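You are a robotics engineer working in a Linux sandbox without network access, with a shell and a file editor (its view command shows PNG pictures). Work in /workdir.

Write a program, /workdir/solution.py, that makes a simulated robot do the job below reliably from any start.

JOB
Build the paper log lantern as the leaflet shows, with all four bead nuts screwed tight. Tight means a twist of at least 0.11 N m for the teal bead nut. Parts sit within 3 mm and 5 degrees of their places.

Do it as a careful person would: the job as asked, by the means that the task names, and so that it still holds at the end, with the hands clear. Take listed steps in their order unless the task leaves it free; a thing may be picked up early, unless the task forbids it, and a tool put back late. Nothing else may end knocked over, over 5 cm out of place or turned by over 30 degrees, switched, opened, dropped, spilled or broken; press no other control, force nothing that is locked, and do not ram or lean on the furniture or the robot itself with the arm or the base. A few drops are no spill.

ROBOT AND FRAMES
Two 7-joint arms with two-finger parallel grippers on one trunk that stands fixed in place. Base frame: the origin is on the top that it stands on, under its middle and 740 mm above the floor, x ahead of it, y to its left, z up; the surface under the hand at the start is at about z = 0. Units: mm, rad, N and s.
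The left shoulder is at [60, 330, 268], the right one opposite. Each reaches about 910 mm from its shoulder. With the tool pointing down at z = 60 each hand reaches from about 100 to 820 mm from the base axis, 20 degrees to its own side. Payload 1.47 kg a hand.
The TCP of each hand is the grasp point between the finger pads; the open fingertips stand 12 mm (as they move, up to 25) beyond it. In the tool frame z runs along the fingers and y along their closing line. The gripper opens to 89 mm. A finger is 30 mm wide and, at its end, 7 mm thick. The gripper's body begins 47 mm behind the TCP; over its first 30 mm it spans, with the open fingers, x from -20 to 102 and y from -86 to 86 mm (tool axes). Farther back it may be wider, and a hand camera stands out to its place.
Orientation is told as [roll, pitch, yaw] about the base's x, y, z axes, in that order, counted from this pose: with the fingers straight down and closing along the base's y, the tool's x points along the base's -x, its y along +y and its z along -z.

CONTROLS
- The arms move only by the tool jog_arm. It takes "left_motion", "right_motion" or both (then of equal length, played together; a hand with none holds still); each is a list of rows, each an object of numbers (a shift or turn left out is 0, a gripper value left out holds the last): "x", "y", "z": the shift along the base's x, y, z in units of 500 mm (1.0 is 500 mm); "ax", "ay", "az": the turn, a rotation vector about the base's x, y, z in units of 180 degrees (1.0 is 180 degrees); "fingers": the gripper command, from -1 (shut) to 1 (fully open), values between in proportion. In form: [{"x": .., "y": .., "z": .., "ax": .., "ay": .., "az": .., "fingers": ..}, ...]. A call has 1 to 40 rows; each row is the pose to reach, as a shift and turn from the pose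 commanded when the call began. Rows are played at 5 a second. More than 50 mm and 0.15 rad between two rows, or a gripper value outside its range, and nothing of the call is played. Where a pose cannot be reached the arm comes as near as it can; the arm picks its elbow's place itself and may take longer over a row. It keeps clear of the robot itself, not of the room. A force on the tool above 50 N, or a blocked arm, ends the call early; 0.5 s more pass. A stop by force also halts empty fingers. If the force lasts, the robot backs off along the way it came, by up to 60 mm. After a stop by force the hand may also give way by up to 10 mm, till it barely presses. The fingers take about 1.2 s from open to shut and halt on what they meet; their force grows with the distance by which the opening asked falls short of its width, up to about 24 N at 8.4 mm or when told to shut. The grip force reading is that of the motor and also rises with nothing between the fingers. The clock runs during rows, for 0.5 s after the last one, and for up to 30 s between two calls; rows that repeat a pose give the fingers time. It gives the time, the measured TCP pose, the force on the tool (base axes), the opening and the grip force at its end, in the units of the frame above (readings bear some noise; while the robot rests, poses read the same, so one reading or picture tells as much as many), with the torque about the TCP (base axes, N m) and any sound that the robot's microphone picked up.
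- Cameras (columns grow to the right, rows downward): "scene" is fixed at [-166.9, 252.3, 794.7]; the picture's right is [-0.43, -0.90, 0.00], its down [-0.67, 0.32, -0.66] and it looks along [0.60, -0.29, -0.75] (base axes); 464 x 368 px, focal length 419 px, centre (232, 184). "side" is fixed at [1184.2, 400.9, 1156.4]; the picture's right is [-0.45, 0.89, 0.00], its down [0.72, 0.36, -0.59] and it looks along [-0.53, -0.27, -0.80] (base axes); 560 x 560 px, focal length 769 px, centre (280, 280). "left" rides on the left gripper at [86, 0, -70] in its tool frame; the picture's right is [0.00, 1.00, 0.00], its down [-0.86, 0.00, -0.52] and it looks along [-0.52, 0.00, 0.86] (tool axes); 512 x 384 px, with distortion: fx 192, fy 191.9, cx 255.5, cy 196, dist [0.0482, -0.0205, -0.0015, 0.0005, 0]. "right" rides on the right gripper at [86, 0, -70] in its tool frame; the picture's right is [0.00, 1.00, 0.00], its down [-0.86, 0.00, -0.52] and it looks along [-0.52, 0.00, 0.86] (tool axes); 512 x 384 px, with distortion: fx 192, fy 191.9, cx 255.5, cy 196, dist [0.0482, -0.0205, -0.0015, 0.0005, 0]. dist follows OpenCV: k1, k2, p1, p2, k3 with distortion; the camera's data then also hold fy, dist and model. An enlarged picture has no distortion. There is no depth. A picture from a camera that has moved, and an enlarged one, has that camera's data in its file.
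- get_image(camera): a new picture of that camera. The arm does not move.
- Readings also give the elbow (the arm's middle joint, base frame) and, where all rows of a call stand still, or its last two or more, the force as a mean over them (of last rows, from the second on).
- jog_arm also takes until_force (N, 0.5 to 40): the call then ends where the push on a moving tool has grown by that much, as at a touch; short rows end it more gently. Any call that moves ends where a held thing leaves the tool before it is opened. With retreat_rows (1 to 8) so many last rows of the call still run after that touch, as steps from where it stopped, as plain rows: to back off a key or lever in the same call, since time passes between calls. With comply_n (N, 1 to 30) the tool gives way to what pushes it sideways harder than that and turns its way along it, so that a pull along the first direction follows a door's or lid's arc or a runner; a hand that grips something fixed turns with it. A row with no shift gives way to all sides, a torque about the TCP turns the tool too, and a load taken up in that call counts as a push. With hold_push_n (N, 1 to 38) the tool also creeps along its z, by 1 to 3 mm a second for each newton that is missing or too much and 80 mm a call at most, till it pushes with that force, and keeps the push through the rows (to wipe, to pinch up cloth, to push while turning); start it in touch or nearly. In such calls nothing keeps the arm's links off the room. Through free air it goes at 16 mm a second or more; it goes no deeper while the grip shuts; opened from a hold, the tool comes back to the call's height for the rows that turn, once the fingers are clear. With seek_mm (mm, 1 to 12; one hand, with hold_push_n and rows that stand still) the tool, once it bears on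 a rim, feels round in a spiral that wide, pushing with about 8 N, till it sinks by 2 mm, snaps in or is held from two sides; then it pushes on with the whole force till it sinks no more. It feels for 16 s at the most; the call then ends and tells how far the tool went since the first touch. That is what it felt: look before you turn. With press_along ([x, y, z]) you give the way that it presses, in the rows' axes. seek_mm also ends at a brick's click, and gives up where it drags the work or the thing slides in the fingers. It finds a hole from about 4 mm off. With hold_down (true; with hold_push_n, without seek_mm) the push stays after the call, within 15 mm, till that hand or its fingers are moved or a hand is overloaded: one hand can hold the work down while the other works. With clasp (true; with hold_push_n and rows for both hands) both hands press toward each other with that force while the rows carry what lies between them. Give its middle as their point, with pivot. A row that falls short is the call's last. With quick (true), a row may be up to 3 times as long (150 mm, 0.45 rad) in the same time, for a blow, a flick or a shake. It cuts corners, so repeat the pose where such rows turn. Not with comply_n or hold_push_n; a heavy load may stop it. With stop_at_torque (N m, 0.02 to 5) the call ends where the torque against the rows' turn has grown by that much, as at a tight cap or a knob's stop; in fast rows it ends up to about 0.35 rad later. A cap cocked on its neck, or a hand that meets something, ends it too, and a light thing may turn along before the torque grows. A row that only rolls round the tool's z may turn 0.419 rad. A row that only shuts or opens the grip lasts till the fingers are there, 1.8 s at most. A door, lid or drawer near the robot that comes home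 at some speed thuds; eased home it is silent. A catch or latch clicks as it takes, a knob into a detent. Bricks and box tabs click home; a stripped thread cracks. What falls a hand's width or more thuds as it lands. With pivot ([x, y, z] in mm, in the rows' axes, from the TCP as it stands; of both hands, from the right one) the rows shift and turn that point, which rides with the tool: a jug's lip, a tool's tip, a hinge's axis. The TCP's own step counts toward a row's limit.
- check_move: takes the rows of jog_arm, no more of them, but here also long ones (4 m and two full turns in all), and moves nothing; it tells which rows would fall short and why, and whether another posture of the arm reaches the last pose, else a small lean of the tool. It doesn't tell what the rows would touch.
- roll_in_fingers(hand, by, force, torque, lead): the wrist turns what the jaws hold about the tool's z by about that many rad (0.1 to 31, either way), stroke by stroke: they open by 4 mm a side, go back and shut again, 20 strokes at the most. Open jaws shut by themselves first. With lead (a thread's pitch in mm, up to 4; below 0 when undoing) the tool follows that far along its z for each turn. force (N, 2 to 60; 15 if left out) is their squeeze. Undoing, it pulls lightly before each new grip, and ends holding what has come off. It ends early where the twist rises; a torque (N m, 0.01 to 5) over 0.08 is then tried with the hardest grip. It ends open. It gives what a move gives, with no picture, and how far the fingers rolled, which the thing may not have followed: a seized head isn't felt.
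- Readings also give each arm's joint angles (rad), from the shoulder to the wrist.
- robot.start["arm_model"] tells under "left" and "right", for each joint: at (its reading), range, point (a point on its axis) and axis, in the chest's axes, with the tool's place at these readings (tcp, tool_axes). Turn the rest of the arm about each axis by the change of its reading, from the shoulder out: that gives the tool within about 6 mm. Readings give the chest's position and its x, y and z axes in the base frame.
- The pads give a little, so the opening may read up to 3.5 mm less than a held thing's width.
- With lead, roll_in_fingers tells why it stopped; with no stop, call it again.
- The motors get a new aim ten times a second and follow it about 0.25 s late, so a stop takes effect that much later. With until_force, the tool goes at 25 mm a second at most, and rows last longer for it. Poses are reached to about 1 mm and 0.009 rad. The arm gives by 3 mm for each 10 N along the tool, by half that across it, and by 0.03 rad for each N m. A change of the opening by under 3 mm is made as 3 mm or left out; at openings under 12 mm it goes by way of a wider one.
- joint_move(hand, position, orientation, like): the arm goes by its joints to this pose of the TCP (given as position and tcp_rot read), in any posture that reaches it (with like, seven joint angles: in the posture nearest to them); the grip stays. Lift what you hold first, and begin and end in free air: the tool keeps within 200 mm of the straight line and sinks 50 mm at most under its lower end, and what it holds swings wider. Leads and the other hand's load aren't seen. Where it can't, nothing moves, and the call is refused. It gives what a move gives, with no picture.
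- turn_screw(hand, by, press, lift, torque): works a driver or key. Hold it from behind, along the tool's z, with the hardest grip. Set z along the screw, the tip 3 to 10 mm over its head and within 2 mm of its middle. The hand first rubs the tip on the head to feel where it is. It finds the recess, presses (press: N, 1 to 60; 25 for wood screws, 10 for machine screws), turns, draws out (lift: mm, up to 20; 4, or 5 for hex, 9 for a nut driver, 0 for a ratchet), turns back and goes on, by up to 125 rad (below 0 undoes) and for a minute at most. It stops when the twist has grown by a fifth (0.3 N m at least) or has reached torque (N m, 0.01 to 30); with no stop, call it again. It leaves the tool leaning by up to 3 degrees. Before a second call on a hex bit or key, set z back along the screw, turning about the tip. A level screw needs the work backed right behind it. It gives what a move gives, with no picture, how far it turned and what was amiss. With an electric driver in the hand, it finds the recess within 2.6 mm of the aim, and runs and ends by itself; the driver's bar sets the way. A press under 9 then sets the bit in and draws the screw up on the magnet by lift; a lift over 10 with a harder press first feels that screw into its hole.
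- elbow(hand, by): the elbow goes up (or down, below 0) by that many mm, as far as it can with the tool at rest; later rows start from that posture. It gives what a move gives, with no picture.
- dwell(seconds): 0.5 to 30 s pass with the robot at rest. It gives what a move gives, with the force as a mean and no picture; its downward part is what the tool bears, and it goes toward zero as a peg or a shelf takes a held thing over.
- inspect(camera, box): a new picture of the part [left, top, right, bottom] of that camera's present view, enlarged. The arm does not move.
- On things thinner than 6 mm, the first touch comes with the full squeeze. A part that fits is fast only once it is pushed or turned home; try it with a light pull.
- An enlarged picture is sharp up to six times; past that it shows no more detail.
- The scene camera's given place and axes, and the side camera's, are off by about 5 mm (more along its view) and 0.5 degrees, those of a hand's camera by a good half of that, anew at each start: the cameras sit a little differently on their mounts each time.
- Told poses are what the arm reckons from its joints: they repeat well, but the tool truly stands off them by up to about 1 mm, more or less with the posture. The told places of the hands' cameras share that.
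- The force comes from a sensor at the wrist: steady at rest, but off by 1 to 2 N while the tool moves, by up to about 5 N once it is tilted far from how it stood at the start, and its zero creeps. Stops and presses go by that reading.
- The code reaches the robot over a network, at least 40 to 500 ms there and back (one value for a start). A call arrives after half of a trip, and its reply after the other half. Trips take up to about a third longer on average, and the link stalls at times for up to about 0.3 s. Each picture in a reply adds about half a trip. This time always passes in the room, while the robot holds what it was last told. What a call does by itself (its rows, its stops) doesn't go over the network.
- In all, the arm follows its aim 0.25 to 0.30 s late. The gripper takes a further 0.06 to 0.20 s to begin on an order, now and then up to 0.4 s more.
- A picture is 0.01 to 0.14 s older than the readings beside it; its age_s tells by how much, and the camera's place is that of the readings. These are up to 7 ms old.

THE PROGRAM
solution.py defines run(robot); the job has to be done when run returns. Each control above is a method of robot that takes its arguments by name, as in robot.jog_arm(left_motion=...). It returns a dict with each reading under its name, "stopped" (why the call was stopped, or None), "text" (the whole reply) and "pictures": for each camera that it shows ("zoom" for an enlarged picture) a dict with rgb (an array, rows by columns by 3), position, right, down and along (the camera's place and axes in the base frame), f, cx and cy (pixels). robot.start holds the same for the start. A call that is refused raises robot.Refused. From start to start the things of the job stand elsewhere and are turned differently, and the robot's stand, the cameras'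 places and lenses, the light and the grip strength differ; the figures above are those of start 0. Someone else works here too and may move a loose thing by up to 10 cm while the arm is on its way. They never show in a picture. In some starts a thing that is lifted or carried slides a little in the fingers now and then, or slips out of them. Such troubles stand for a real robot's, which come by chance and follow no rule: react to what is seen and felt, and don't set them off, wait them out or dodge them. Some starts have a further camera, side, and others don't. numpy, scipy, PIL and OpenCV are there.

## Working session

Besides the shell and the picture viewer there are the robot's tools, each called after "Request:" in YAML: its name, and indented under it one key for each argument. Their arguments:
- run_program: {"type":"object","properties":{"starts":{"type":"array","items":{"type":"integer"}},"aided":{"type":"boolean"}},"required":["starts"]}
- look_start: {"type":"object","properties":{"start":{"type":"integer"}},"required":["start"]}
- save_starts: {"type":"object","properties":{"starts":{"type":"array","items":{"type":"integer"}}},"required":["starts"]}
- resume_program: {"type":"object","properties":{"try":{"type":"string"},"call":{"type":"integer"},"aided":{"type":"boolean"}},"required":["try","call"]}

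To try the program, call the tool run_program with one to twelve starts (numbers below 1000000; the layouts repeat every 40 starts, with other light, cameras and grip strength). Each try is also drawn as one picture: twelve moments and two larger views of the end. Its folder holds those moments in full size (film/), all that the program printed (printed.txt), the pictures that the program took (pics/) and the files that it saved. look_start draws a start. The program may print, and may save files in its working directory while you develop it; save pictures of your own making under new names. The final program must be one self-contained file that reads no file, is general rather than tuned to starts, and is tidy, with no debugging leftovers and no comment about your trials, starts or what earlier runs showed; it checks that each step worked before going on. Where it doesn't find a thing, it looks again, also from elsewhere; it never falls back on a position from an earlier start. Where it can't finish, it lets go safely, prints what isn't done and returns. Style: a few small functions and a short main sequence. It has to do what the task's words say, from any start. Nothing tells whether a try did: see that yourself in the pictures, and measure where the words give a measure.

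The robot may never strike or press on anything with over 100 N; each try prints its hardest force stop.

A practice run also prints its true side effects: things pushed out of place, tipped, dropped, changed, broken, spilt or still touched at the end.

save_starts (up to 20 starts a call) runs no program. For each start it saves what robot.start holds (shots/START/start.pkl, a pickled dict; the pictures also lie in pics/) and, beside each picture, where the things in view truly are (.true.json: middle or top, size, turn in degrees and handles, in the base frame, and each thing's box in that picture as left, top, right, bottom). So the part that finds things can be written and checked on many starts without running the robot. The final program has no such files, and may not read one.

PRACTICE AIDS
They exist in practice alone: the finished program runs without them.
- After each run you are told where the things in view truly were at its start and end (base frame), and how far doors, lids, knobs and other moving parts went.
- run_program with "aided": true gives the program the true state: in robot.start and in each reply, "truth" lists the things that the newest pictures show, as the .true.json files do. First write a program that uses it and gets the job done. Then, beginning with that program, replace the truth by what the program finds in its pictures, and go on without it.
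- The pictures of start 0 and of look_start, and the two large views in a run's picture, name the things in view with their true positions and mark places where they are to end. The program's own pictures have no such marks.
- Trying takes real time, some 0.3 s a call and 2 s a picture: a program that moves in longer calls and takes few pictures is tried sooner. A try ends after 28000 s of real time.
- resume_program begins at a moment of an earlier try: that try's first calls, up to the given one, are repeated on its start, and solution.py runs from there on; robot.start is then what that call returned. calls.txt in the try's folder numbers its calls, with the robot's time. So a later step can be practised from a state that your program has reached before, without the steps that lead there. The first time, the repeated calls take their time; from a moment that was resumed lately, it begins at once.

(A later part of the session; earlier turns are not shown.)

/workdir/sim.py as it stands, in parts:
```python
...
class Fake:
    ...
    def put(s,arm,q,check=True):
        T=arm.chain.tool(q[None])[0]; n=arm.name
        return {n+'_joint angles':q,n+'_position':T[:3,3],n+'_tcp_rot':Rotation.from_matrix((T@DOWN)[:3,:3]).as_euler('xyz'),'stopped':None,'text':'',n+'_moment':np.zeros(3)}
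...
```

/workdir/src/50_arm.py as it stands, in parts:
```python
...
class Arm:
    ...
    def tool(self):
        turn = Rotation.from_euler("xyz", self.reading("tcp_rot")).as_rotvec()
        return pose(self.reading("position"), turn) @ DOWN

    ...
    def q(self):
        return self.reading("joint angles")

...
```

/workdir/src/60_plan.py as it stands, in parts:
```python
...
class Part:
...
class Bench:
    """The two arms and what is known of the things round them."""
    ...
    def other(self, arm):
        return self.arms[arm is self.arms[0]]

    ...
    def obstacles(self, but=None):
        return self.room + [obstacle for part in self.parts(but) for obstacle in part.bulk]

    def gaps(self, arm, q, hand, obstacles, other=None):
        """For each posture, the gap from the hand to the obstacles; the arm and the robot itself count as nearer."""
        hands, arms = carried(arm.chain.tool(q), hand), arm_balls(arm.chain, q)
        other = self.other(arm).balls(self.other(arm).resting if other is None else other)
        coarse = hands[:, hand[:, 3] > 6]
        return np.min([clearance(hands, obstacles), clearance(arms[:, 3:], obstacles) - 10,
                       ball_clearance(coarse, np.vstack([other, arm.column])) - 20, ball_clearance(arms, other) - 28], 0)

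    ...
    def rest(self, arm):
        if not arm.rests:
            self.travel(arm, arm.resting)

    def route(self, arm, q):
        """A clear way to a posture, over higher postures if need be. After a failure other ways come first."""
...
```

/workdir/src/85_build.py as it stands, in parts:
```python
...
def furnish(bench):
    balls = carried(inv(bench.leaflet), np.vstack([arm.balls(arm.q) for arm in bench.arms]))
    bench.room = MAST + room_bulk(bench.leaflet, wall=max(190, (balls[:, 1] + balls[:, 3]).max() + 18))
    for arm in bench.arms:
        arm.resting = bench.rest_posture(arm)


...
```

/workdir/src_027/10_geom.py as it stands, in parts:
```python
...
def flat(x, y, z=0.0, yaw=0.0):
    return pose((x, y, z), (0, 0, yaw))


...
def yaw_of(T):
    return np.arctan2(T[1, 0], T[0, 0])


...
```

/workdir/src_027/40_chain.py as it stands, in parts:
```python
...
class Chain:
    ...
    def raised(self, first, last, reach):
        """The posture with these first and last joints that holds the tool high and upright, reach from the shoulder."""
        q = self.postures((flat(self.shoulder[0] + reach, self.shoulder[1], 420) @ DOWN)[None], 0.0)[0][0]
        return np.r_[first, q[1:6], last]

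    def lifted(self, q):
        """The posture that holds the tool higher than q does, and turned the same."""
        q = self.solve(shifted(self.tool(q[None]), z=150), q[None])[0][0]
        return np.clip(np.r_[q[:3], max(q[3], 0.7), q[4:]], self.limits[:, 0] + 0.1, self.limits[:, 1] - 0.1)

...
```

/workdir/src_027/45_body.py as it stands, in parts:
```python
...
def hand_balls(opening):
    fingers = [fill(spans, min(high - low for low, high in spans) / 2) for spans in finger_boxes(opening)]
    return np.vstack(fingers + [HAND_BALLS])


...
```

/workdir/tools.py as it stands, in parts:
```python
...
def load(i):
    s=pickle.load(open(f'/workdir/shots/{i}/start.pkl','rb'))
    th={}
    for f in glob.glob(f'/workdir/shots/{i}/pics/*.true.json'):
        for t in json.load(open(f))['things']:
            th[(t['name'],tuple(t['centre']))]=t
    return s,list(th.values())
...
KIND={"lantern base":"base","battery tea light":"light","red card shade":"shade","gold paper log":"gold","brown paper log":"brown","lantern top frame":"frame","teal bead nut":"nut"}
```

```bash
cd /workdir && cat > t23.py <<'E'
from sim import *
s,th=load(79); f=Fake(s); b=f.b=Bench(f); b.leaflet=L[39]
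for t in th:
    p=Part(KIND[t['name']],flat(*t['centre'][:2],0,np.radians(t['yaw']))); b.loose.append(p); p.trust=1
furnish(b)
s0,_=load(39)
print(s['right_position'], s0['right_position'], s['right_joint angles'], L[39][:2,3], np.degrees(yaw_of(L[39])))
for a in b.arms: b.readings.update(f.put(a,a.q)); a.aim=a.tool
b.rest(b.arms[0]); arm=b.arms[1]; q=arm.resting; chain=arm.chain
print('rest',q.round(2), chain.tool(q[None])[0][:3,3].round())
hand=hand_balls(arm.opening); obstacles=b.obstacles()
def gap(*route):
    way = np.vstack([np.linspace(a, c, 16) for a, c in zip(route, route[1:])])
    return b.gaps(arm, way, hand, obstacles, b.other(arm).q).min().round(1)
print(gap(arm.q,arm.q),gap(q,q),gap(arm.q,q))
for first, last in zip(*[[chain.lifted(end)] + [chain.raised(end[0], end[6], reach) for reach in (380, 260)] for end in (arm.q, q)]):
    print(first.round(2), gap(first,first), gap(arm.q,first), [gap(arm.q,*r) for r in [[first, q], [last, q], [first, last, q], [first, np.r_[last[:6], first[6]], last, q]]])
E
python t23.py
```

```text
[486.7, -102.8, 275.8] [361.7, -151.4, 367.8] [0.405, 0.017, 0.087, 1.881, -0.005, 1.239, -2.651] [ 426. -260.] 180.0
rest [ 0.1  -0.28 -0.    1.78  0.    1.65  0.  ] [ 438. -292.  420.]
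40.0 2.5 2.5
[ 0.41  0.08  0.09  1.37 -0.01  1.69 -2.65] 40.0 40.0 [np.float64(2.5), np.float64(2.5), np.float64(2.5), np.float64(2.5)]
[ 0.4  -0.28 -0.    1.78  0.    1.65 -2.65] 1.4 1.4 [np.float64(1.4), np.float64(2.5), np.float64(1.4), np.float64(1.4)]
[ 0.4  -0.67 -0.    2.06 -0.    1.75 -2.65] -41.2 -41.2 [np.float64(-41.2), np.float64(-8.7), np.float64(-41.2), np.float64(-41.2)]
```

```bash
cd /workdir && python - <<'E'
from PIL import Image
import glob
def sheet(run,names,out,scale=1):
    ims=[Image.open(f'runs/{run}/pics/{n}.png').convert('RGB') for n in names]
    W=sum(i.width for i in ims[:3]); H=max(i.height for i in ims)
    rows=(len(ims)+2)//3
    s=Image.new('RGB',(512*3,400*rows))
    for k,i in enumerate(ims):
        i.thumbnail((512,400)); s.paste(i,(512*(k%3),400*(k//3)))
    s.save(out)
sheet('030_start113',['783_scene','786_side','789_left','799_right','804_right','815_left'],'/tmp/a.png')
E
ls runs/030_start118/pics | grep png | tail -18 | tr '\n' ' '
```

```text
741_right.png 750_zoom.png 751_zoom.png 757_scene.png 758_right.png 759_left.png 760_side.png 766_left.png 769_left.png 777_right.png 782_right.png 789_left.png 796_left.png 799_left.png 801_left.png 808_right.png 813_right.png 820_right.png 
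```

View /tmp/a.png

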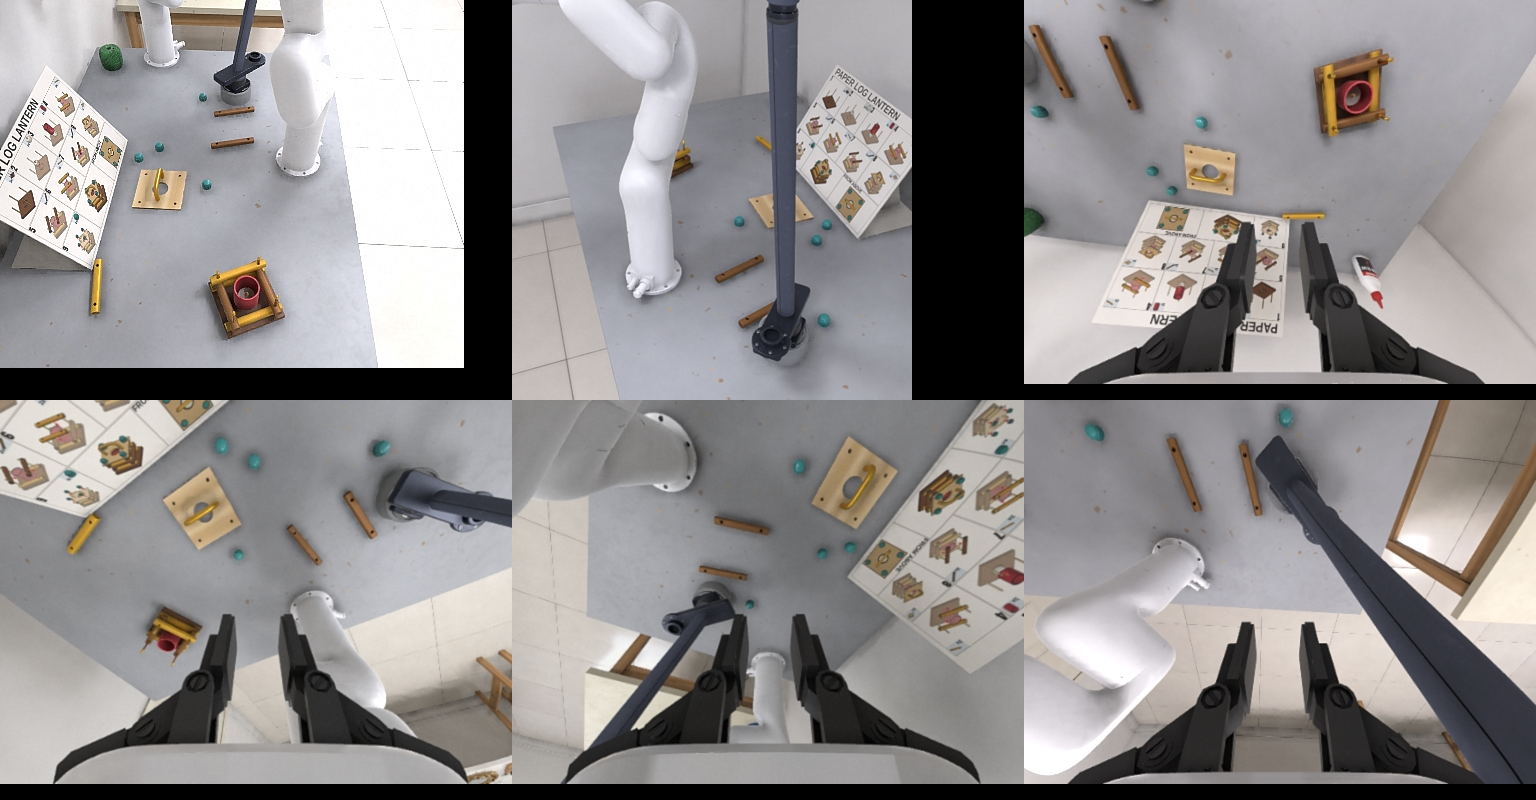

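```bash
cd /workdir && cat > sheet.py <<'E'
import sys
from PIL import Image
run,names=sys.argv[1],sys.argv[2:]
ims=[Image.open(f'runs/{run}/pics/{n}.png').convert('RGB') for n in names]
s=Image.new('RGB',(512*min(3,len(ims)),400*((len(ims)+2)//3)))
for k,i in enumerate(ims):
    i.thumbnail((512,400)); s.paste(i,(512*(k%3),400*(k//3)))
s.save('/tmp/a.png')
E
python sheet.py 030_start118 757_scene 760_side 766_left 777_right 782_right 796_left; cat t19.py | head -30; cat dbg.py | head -30
```

```text
from sim import *
bad=[];sc={k:[] for k in ('light','nut','shade')}; ph={k:[] for k in sc}
for i in eval(sys.argv[1]):
    s,th=load(i); f=Fake(s); b=f.b=Bench(f); b.leaflet=L[i]
    f.get_image=lambda camera:s
    old=dict(COUNTS); COUNTS.clear(); COUNTS.update({k:old[k] for k in ('base','frame','light','nut','shade')})
    for c in b.cameras: note(b,wide_view(b,c),whole_table(b),.5)
    COUNTS.update(old)
    for k in sc:
        tr=[np.array(t['centre'][:2]) for t in th if KIND[t['name']]==k]; ps=[p for p in b.loose if p.kind==k]
        for t in tr: sc[k].append(max([p.trust for p in ps if np.linalg.norm(p.T[:2,3]-t)<25],default=0))
        ph[k]+=[(i,round(float(p.trust),2)) for p in ps if min([np.linalg.norm(p.T[:2,3]-t) for t in tr],default=99)>=25]
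for k in sc: print(k,len(sc[k]),'trusted',sum(np.array(sc[k])>.6),'seen',sum(np.array(sc[k])>0),'phantoms',ph[k])
import glob,sys
def src(*names):
    g={}
    exec(compile(''.join(open(f).read() for f in sorted(glob.glob('/workdir/src/*.py')) if not names or f.split('/')[-1][:2] in names),'sol','exec'),g)
    return g
def draw(g,view,pieces,T,others=(),k=2,im=None):
    import cv2,numpy as np
    if im is None: im=cv2.resize(view.rgb,None,fx=k,fy=k,interpolation=cv2.INTER_CUBIC)
    pts,nr,uv,sc,st=g['edge_profiles'](view,pieces,T,others,1.)
    for u in uv: cv2.circle(im,tuple(int(v) for v in ((u+.5)*k-.5).round()),1,(255,0,255),-1)
    return im
```

View /tmp/a.png

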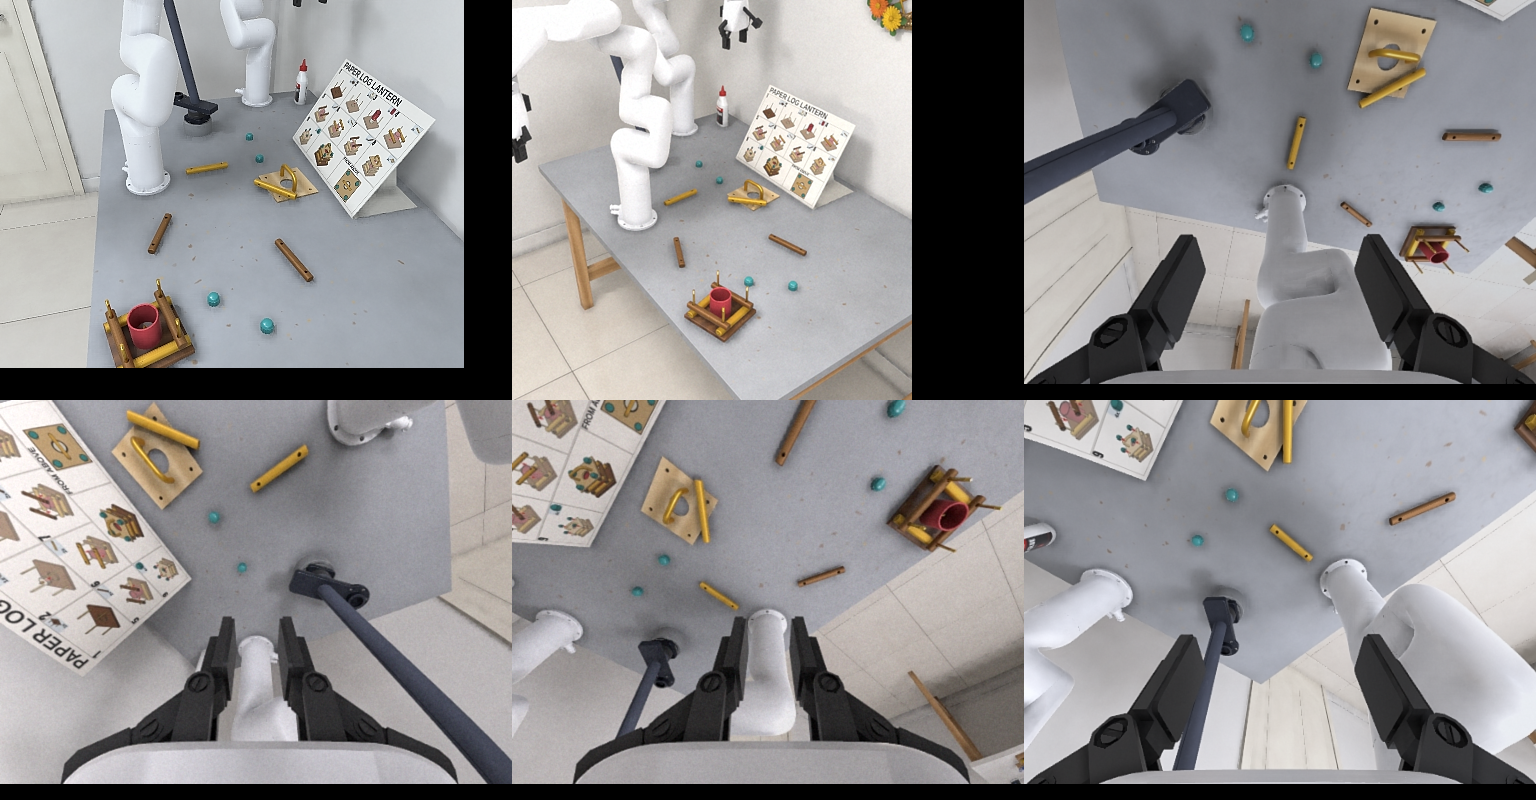

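```bash
cd /workdir && wc -l src/*.py && cat src/10_geom.py src/20_shapes.py src/30_fit.py
```

```text
   53 src/10_geom.py
   81 src/20_shapes.py
  143 src/30_fit.py
  106 src/35_spot.py
   74 src/40_chain.py
   95 src/45_body.py
  124 src/50_arm.py
  214 src/60_plan.py
  256 src/70_look.py
  171 src/80_work.py
  253 src/85_build.py
 1570 total
import cv2
import numpy as np
from scipy.ndimage import binary_fill_holes
from scipy.optimize import least_squares
from scipy.spatial.distance import cdist
from scipy.spatial.transform import Rotation

# ---------------------------------------------------------------- poses (4 x 4, mm and rad)

DOWN = np.diag([-1.0, 1.0, -1.0, 1.0])      # the tool with its fingers straight down


def pose(position=(0, 0, 0), turn=(0, 0, 0)):
    T = np.eye(4)
    T[:3, :3], T[:3, 3] = Rotation.from_rotvec(turn).as_matrix(), position
    return T


def flat(x, y, z=0.0, yaw=0.0):
    return pose((x, y, z), (0, 0, yaw))


def shifted(T, x=0.0, y=0.0, z=0.0):
    return pose((x, y, z)) @ T


def apply(T, points):
    return points @ np.swapaxes(T[..., :3, :3], -1, -2) + T[..., None, :3, 3]


def yaw_of(T):
    return np.arctan2(T[1, 0], T[0, 0])


def tilt_of(T):
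    return np.arccos(min(1.0, abs(T[2, 2])))


def difference(A, B):
    """The shift and the turn, in base axes, that lead from pose A to pose B."""
    return B[:3, 3] - A[:3, 3], Rotation.from_matrix(B[:3, :3] @ A[:3, :3].T).as_rotvec()


def apart(A, B):
    return np.linalg.norm(A[:2, 3] - B[:2, 3])


def outside(a, b):
    """The signed distance from a corner, given the signed distances from its two sides."""
    return np.hypot(np.maximum(a, 0), np.maximum(b, 0)) + np.minimum(np.maximum(a, b), 0)


inv = np.linalg.inv


# ---------------------------------------------------------------- shapes, as convex point clouds

def ring(radius, z, x=0.0, y=0.0, n=24):
    a = np.arange(n) * 2 * np.pi / n
    return np.stack([x + radius * np.cos(a), y + radius * np.sin(a), np.full(n, float(z))], 1)


def lathe(profile, x=0.0, y=0.0, n=24):
    return np.vstack([ring(radius, z, x, y, n) for radius, z in profile])


def block(xs, ys, zs):
    return np.array([[x, y, z] for x in xs for y in ys for z in zs], float)


def bar(radius, xs, ys, zs):
    """A bar along x with rounded edges, whose middles run through ys and zs."""
    return (block(xs, ys, zs)[:, None] + ring(radius, 0, n=20)[:, [2, 0, 1]]).reshape(-1, 3)


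PITCH = 47.0        # from the middle to a rod or a hole
PLATE = 14.0        # thickness of the base
ROD_TOP = 95.0
LOG = 16.0          # height of a log
FRAME = 6.0         # thickness of the top frame
CORNERS = [(PITCH, PITCH), (-PITCH, -PITCH), (-PITCH, PITCH), (PITCH, -PITCH)]
LOG_BODY = np.vstack([bar(6.1, (-62.8, 62.8), (-2.8, 2.8), (6.1, 9.9)), bar(4.9, (-64, 64), (-2.8, 2.8), (6.1, 9.9))])
HANDLE = [bar(5.6, (-26, 26), [0], [52])] + [lathe([(5.6, FRAME), (5.6, 42)], x, n=12) for x in (-38, 38)]
RODS = [lathe([(2.6, PLATE), (2.6, ROD_TOP - 1.5), (1.8, ROD_TOP)], x, y, 16) for x, y in CORNERS]

SOLIDS = {
    "base": [np.vstack([block((-66, 66), (-66, 66), (0, PLATE - 1)), block((-65, 65), (-65, 65), [PLATE])])] + RODS,
    "frame": [block((-64, 64), (-64, 64), (0, FRAME))] + HANDLE,
    "shade": [lathe([(27, 0), (27, 59)], n=48)],
    "gold": [LOG_BODY],
    "brown": [LOG_BODY],
    "light": [lathe([(19, 0), (19, 15.7)]), lathe([(2.2, 16), (4.6, 22.7), (0.5, 35)], n=12)],
    "nut": [lathe([(12.6, 0), (12.6, 13), (11.7, 15), (9.9, 18), (6.5, 20.5), (2, 22)])],
}
HOLES = [ring(3.55, LOG - 0.4, x) for x in (-PITCH, PITCH)]
MARKS = {
    "base": [ring(23.6, PLATE + 3)],
    "frame": [ring(3.7, FRAME, x, y) for x, y in CORNERS] + [ring(22, FRAME)],
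    "shade": [ring(23.9, 59, n=48)],
    "gold": HOLES,
    "brown": HOLES,
    "light": [],
    "nut": [],
}
ROLLS = {"light": (1.57, 2.34), "shade": (1.57,), "nut": (1.57, 2.18)}     # how a round part can lie after a fall


def middle_of(kind):
    return (SOLIDS[kind][0].min(0) + SOLIDS[kind][0].max(0)) / 2


def lying(kind, roll):
    """The pose of a part that lies rolled about its x, with its middle over the origin."""
    T = pose(turn=(roll, 0, 0))
    return shifted(T, 0, -(T[:3, :3] @ middle_of(kind))[1], -apply(T, np.vstack(SOLIDS[kind]))[:, 2].min())


def tip_depth(opening):
    """How far the fingertips stand beyond the TCP."""
    return np.sqrt(55.0 ** 2 - (opening / 2 - 8.5) ** 2) - 30.0


def finger_boxes(opening):
    """Pad, backing, knuckle and link of both fingers, as x, y and z spans in the tool frame."""
    y, tip = opening / 2, tip_depth(opening)
    one = [((-16, 16), (y, y + 7), (tip - 39, tip)),
           ((-8, 8), (y, y + 14), (tip - 45, tip - 8)),
           ((-14, 14), (y + 2, y + 19), (tip - 72, tip - 39)),
           ((-8, 8), (y + 15, y + 36), (tip - 80, tip - 48)),
           ((-8, 8), (y + 25, y + 48), (tip - 100, tip - 58))]
    return one + [(xs, (-ys[1], -ys[0]), zs) for xs, ys, zs in one]


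PALM = ((-21, 30), (-52, 52), (-75, -47))


# ---------------------------------------------------------------- pictures and edge fitting

class View:
    """A picture with its camera. mount corrects the told place of the camera, in the camera's own frame."""

    def __init__(self, picture, mount=np.eye(4)):
        self.rgb = picture["rgb"]
        self.focal = np.array([picture["f"], picture.get("fy", picture["f"])])
        self.centre = np.array([picture["cx"], picture["cy"]])
        self.dist = picture.get("dist")
        self.told = np.eye(4)
        self.told[:3] = np.stack([picture[k] for k in ("right", "down", "along", "position")], 1)
        self.mount = mount
        self.hiding = []        # convex clouds that stand in front of everything
        self.others = []        # convex clouds that hide what is lower than they are

    @property
    def camera(self):
        return self.told @ self.mount

    def project(self, points, camera=None):
        camera = self.camera if camera is None else camera
        local = (points - camera[:3, 3]) @ camera[:3, :3]
        xy = local[..., :2] / np.maximum(local[..., 2:], 1.0)
        if self.dist is not None:
            k1, k2, p1, p2, k3 = self.dist
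            x, y, r2 = xy[..., 0], xy[..., 1], np.minimum((xy ** 2).sum(-1), 3.2)
            gain = 1 + r2 * (k1 + r2 * (k2 + r2 * k3))
            xy = np.stack([x * gain + p2 * r2, y * gain + p1 * r2], -1) + \
                2 * xy * np.clip(p1 * y + p2 * x, -0.02, 0.02)[..., None]
        return np.clip(xy * self.focal + self.centre, -9000, 9000)

    def contains(self, uv, border=1):
        return ((uv > border) & (uv < np.array(self.rgb.shape[1::-1]) - 1 - border)).all(-1)

    def sample(self, image, uv):
        return cv2.remap(image, uv.astype(np.float32), None, cv2.INTER_LINEAR)

    def cover(self, clouds, grow=2):
        """A picture of the greatest height of the clouds that cover each pixel, grown or shrunk by some pixels."""
        heights = np.full(self.rgb.shape[:2], -99, np.float32)
        for cloud in sorted(clouds, key=lambda c: c[:, 2].max()):
            hull = cv2.convexHull(self.project(cloud).round().astype(np.int32))
            cv2.fillConvexPoly(heights, hull, float(cloud[:, 2].max()))
        return (cv2.dilate if grow > 0 else cv2.erode)(heights, np.ones((2 * abs(grow) + 1,) * 2))


def outline(view, cloud, T, count):
    """Points of a convex cloud (own frame) along its outline in the view, with the outward normals there."""
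    uv = view.project(apply(T, cloud))
    loop = cv2.convexHull(uv.astype(np.float32), returnPoints=False).ravel()
    loop = np.r_[loop, loop[0]]
    steps = np.diff(uv[loop], axis=0)
    along = np.r_[0, np.cumsum(np.linalg.norm(np.diff(cloud[loop], axis=0), axis=1))]
    at = (np.arange(count) + 0.5) * along[-1] / count
    points = np.stack([np.interp(at, along, cloud[loop, k]) for k in range(3)], 1)
    normals = steps[np.searchsorted(along, at) - 1][:, ::-1] * (1, -1)
    return points, normals / (np.linalg.norm(normals, axis=1, keepdims=True) + 1e-9)


def edge_profiles(view, pieces, T, reach):
    """For the visible outline points: the strength of a colour edge at each distance (mm) across the outline."""
    points, normals = map(np.vstack, zip(*[outline(view, piece, T, 48) for piece in pieces]))
    world = apply(T, points[None])[0]
    uv = view.project(world)
    seen = view.contains(uv, 4)
    u, v = np.where(seen[:, None], uv, 0).round().astype(int).T
    seen &= view.cover(view.hiding, 3)[v, u] < -90
    for clouds, grow in ((view.others, 2), ([apply(T, piece) for piece in pieces], -3)):
        seen &= view.cover(clouds, grow)[v, u] < world[:, 2] + 3
    points, normals, world, uv = points[seen], normals[seen], world[seen], uv[seen]
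    scale = view.focal[0] / ((world - view.camera[:3, 3]) @ view.camera[:3, 2])
    offsets = np.arange(-reach - 0.4, reach + 0.5, 0.2)
    if not len(points):
        return points, normals, uv, scale, np.zeros((0, len(offsets) - 4))
    colour = 1.6 * np.log(cv2.GaussianBlur(view.rgb.astype(np.float32), (0, 0), 0.8) + 120)
    colour = 2.5 * colour - 1.5 * colour.mean(2, keepdims=True)
    strip = view.sample(colour, uv[:, None] + (scale[:, None] * offsets)[..., None] * normals[:, None])
    strength = np.linalg.norm(strip[:, 4:] + strip[:, 3:-1] - strip[:, 1:-3] - strip[:, :-4], axis=2)
    return points, normals, uv, scale, strength * np.maximum(1, 5 / scale)[:, None]


def search_edges(view, pieces, T, reach, turn):
    """The level shift and turn of the pose that puts most of the outline on edges."""
    points, normals, uv, scale, strength = edge_profiles(view, pieces, T, 2 * reach)
    if len(points) < 10:
        return T
    strength = cv2.blur(strength / (strength + 0.3), (3, 1))
    units = [shifted(T, x=1), shifted(T, y=1), T @ flat(0, 0, 0, 0.01)]
    slopes = np.stack([((view.project(apply(U, points)) - uv) * normals).sum(1) / scale for U in units])
    line = np.linspace(-reach, reach, int(3 * reach) | 1)
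    grid = block(line, line, np.linspace(-turn, turn, int(turn * 200) | 1) * 100 * (turn > 0))
    index = np.clip(((grid @ slopes + 2 * reach) / 0.2).round().astype(int), 0, strength.shape[1] - 1)
    x, y, yaw = grid[strength[np.arange(len(points)), index].sum(1).argmax()]
    return shifted(T, x, y) @ flat(0, 0, 0, yaw / 100)


def match_edges(view, pieces, T, reach):
    """The clearest edge near each outline point, and the share of points that have one."""
    points, normals, uv, scale, strength = edge_profiles(view, pieces, T, reach)
    offsets = np.arange(strength.shape[1]) * 0.2 - reach
    peaks = (strength[:, 1:-1] >= strength[:, :-2]) & (strength[:, 1:-1] >= strength[:, 2:])
    best = (peaks * (strength * np.exp(-0.5 * (offsets / reach) ** 2))[:, 1:-1]).argmax(1) + 1
    before, peak, after = (strength[np.arange(len(best)), best + k] for k in (-1, 0, 1))
    good = (peak > 0.12) & (peak >= before) & (peak >= after)
    found = offsets[best] + 0.1 * (after - before) / (2 * peak - before - after + 1e-6)
    uv = uv + (found * scale)[:, None] * normals
    return points[good], normals[good] / scale[good, None], uv[good], len(points)


def fit(views, pieces, starts, spread, mount_spread=(), windows=(2.5, 1.5, 1.2)):
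    """Fit the pose of a shape to the edges in the views, and the camera's mount too if it has a spread.
    starts tells where each view shows the shape; spread, how far it may be from there along and about its axes.
    Gives the pose and the share of the outline that lies on edges."""
    spread, first, first_mount = np.r_[spread, mount_spread], starts[0], views[0].mount
    x = np.zeros(len(spread))

    def unpack(x):
        step = np.r_[x * spread, np.zeros(6)]
        return first @ pose(step[:3], step[3:6]), first_mount @ pose(step[6:9], step[9:12])

    def misses(x):
        T, mount = unpack(x)
        return np.concatenate([((view.project(apply(T, points), view.told @ mount) - uv) * normals).sum(1)
                               for view, (points, normals, uv, _) in zip(views, matches)])

    for window in windows:
        matches = [match_edges(view, pieces, start, window) for view, start in zip(views, starts)]
        for _ in range(3):
            weights = 1 / np.hypot(window / 5, misses(x)) / 2
            x = least_squares(lambda x: np.r_[misses(x) * weights, x], x, method="lm", max_nfev=60).x
        T, mount = unpack(x)
        starts = [T] * len(views)
        for view in views:
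            view.mount = mount
    return T, (np.abs(misses(x)) < 0.5).sum() / max(20, sum(match[3] for match in matches))


LYING = (5, 5, 0.01, 1e-4, 1e-4, 0.1)       # spread of a part that lies flat on something
ROUND = (5, 5, 0.01, 1e-4, 1e-4, 1e-4)
MOUNT = (3, 3, 3, 0.008, 0.008, 0.008)
```

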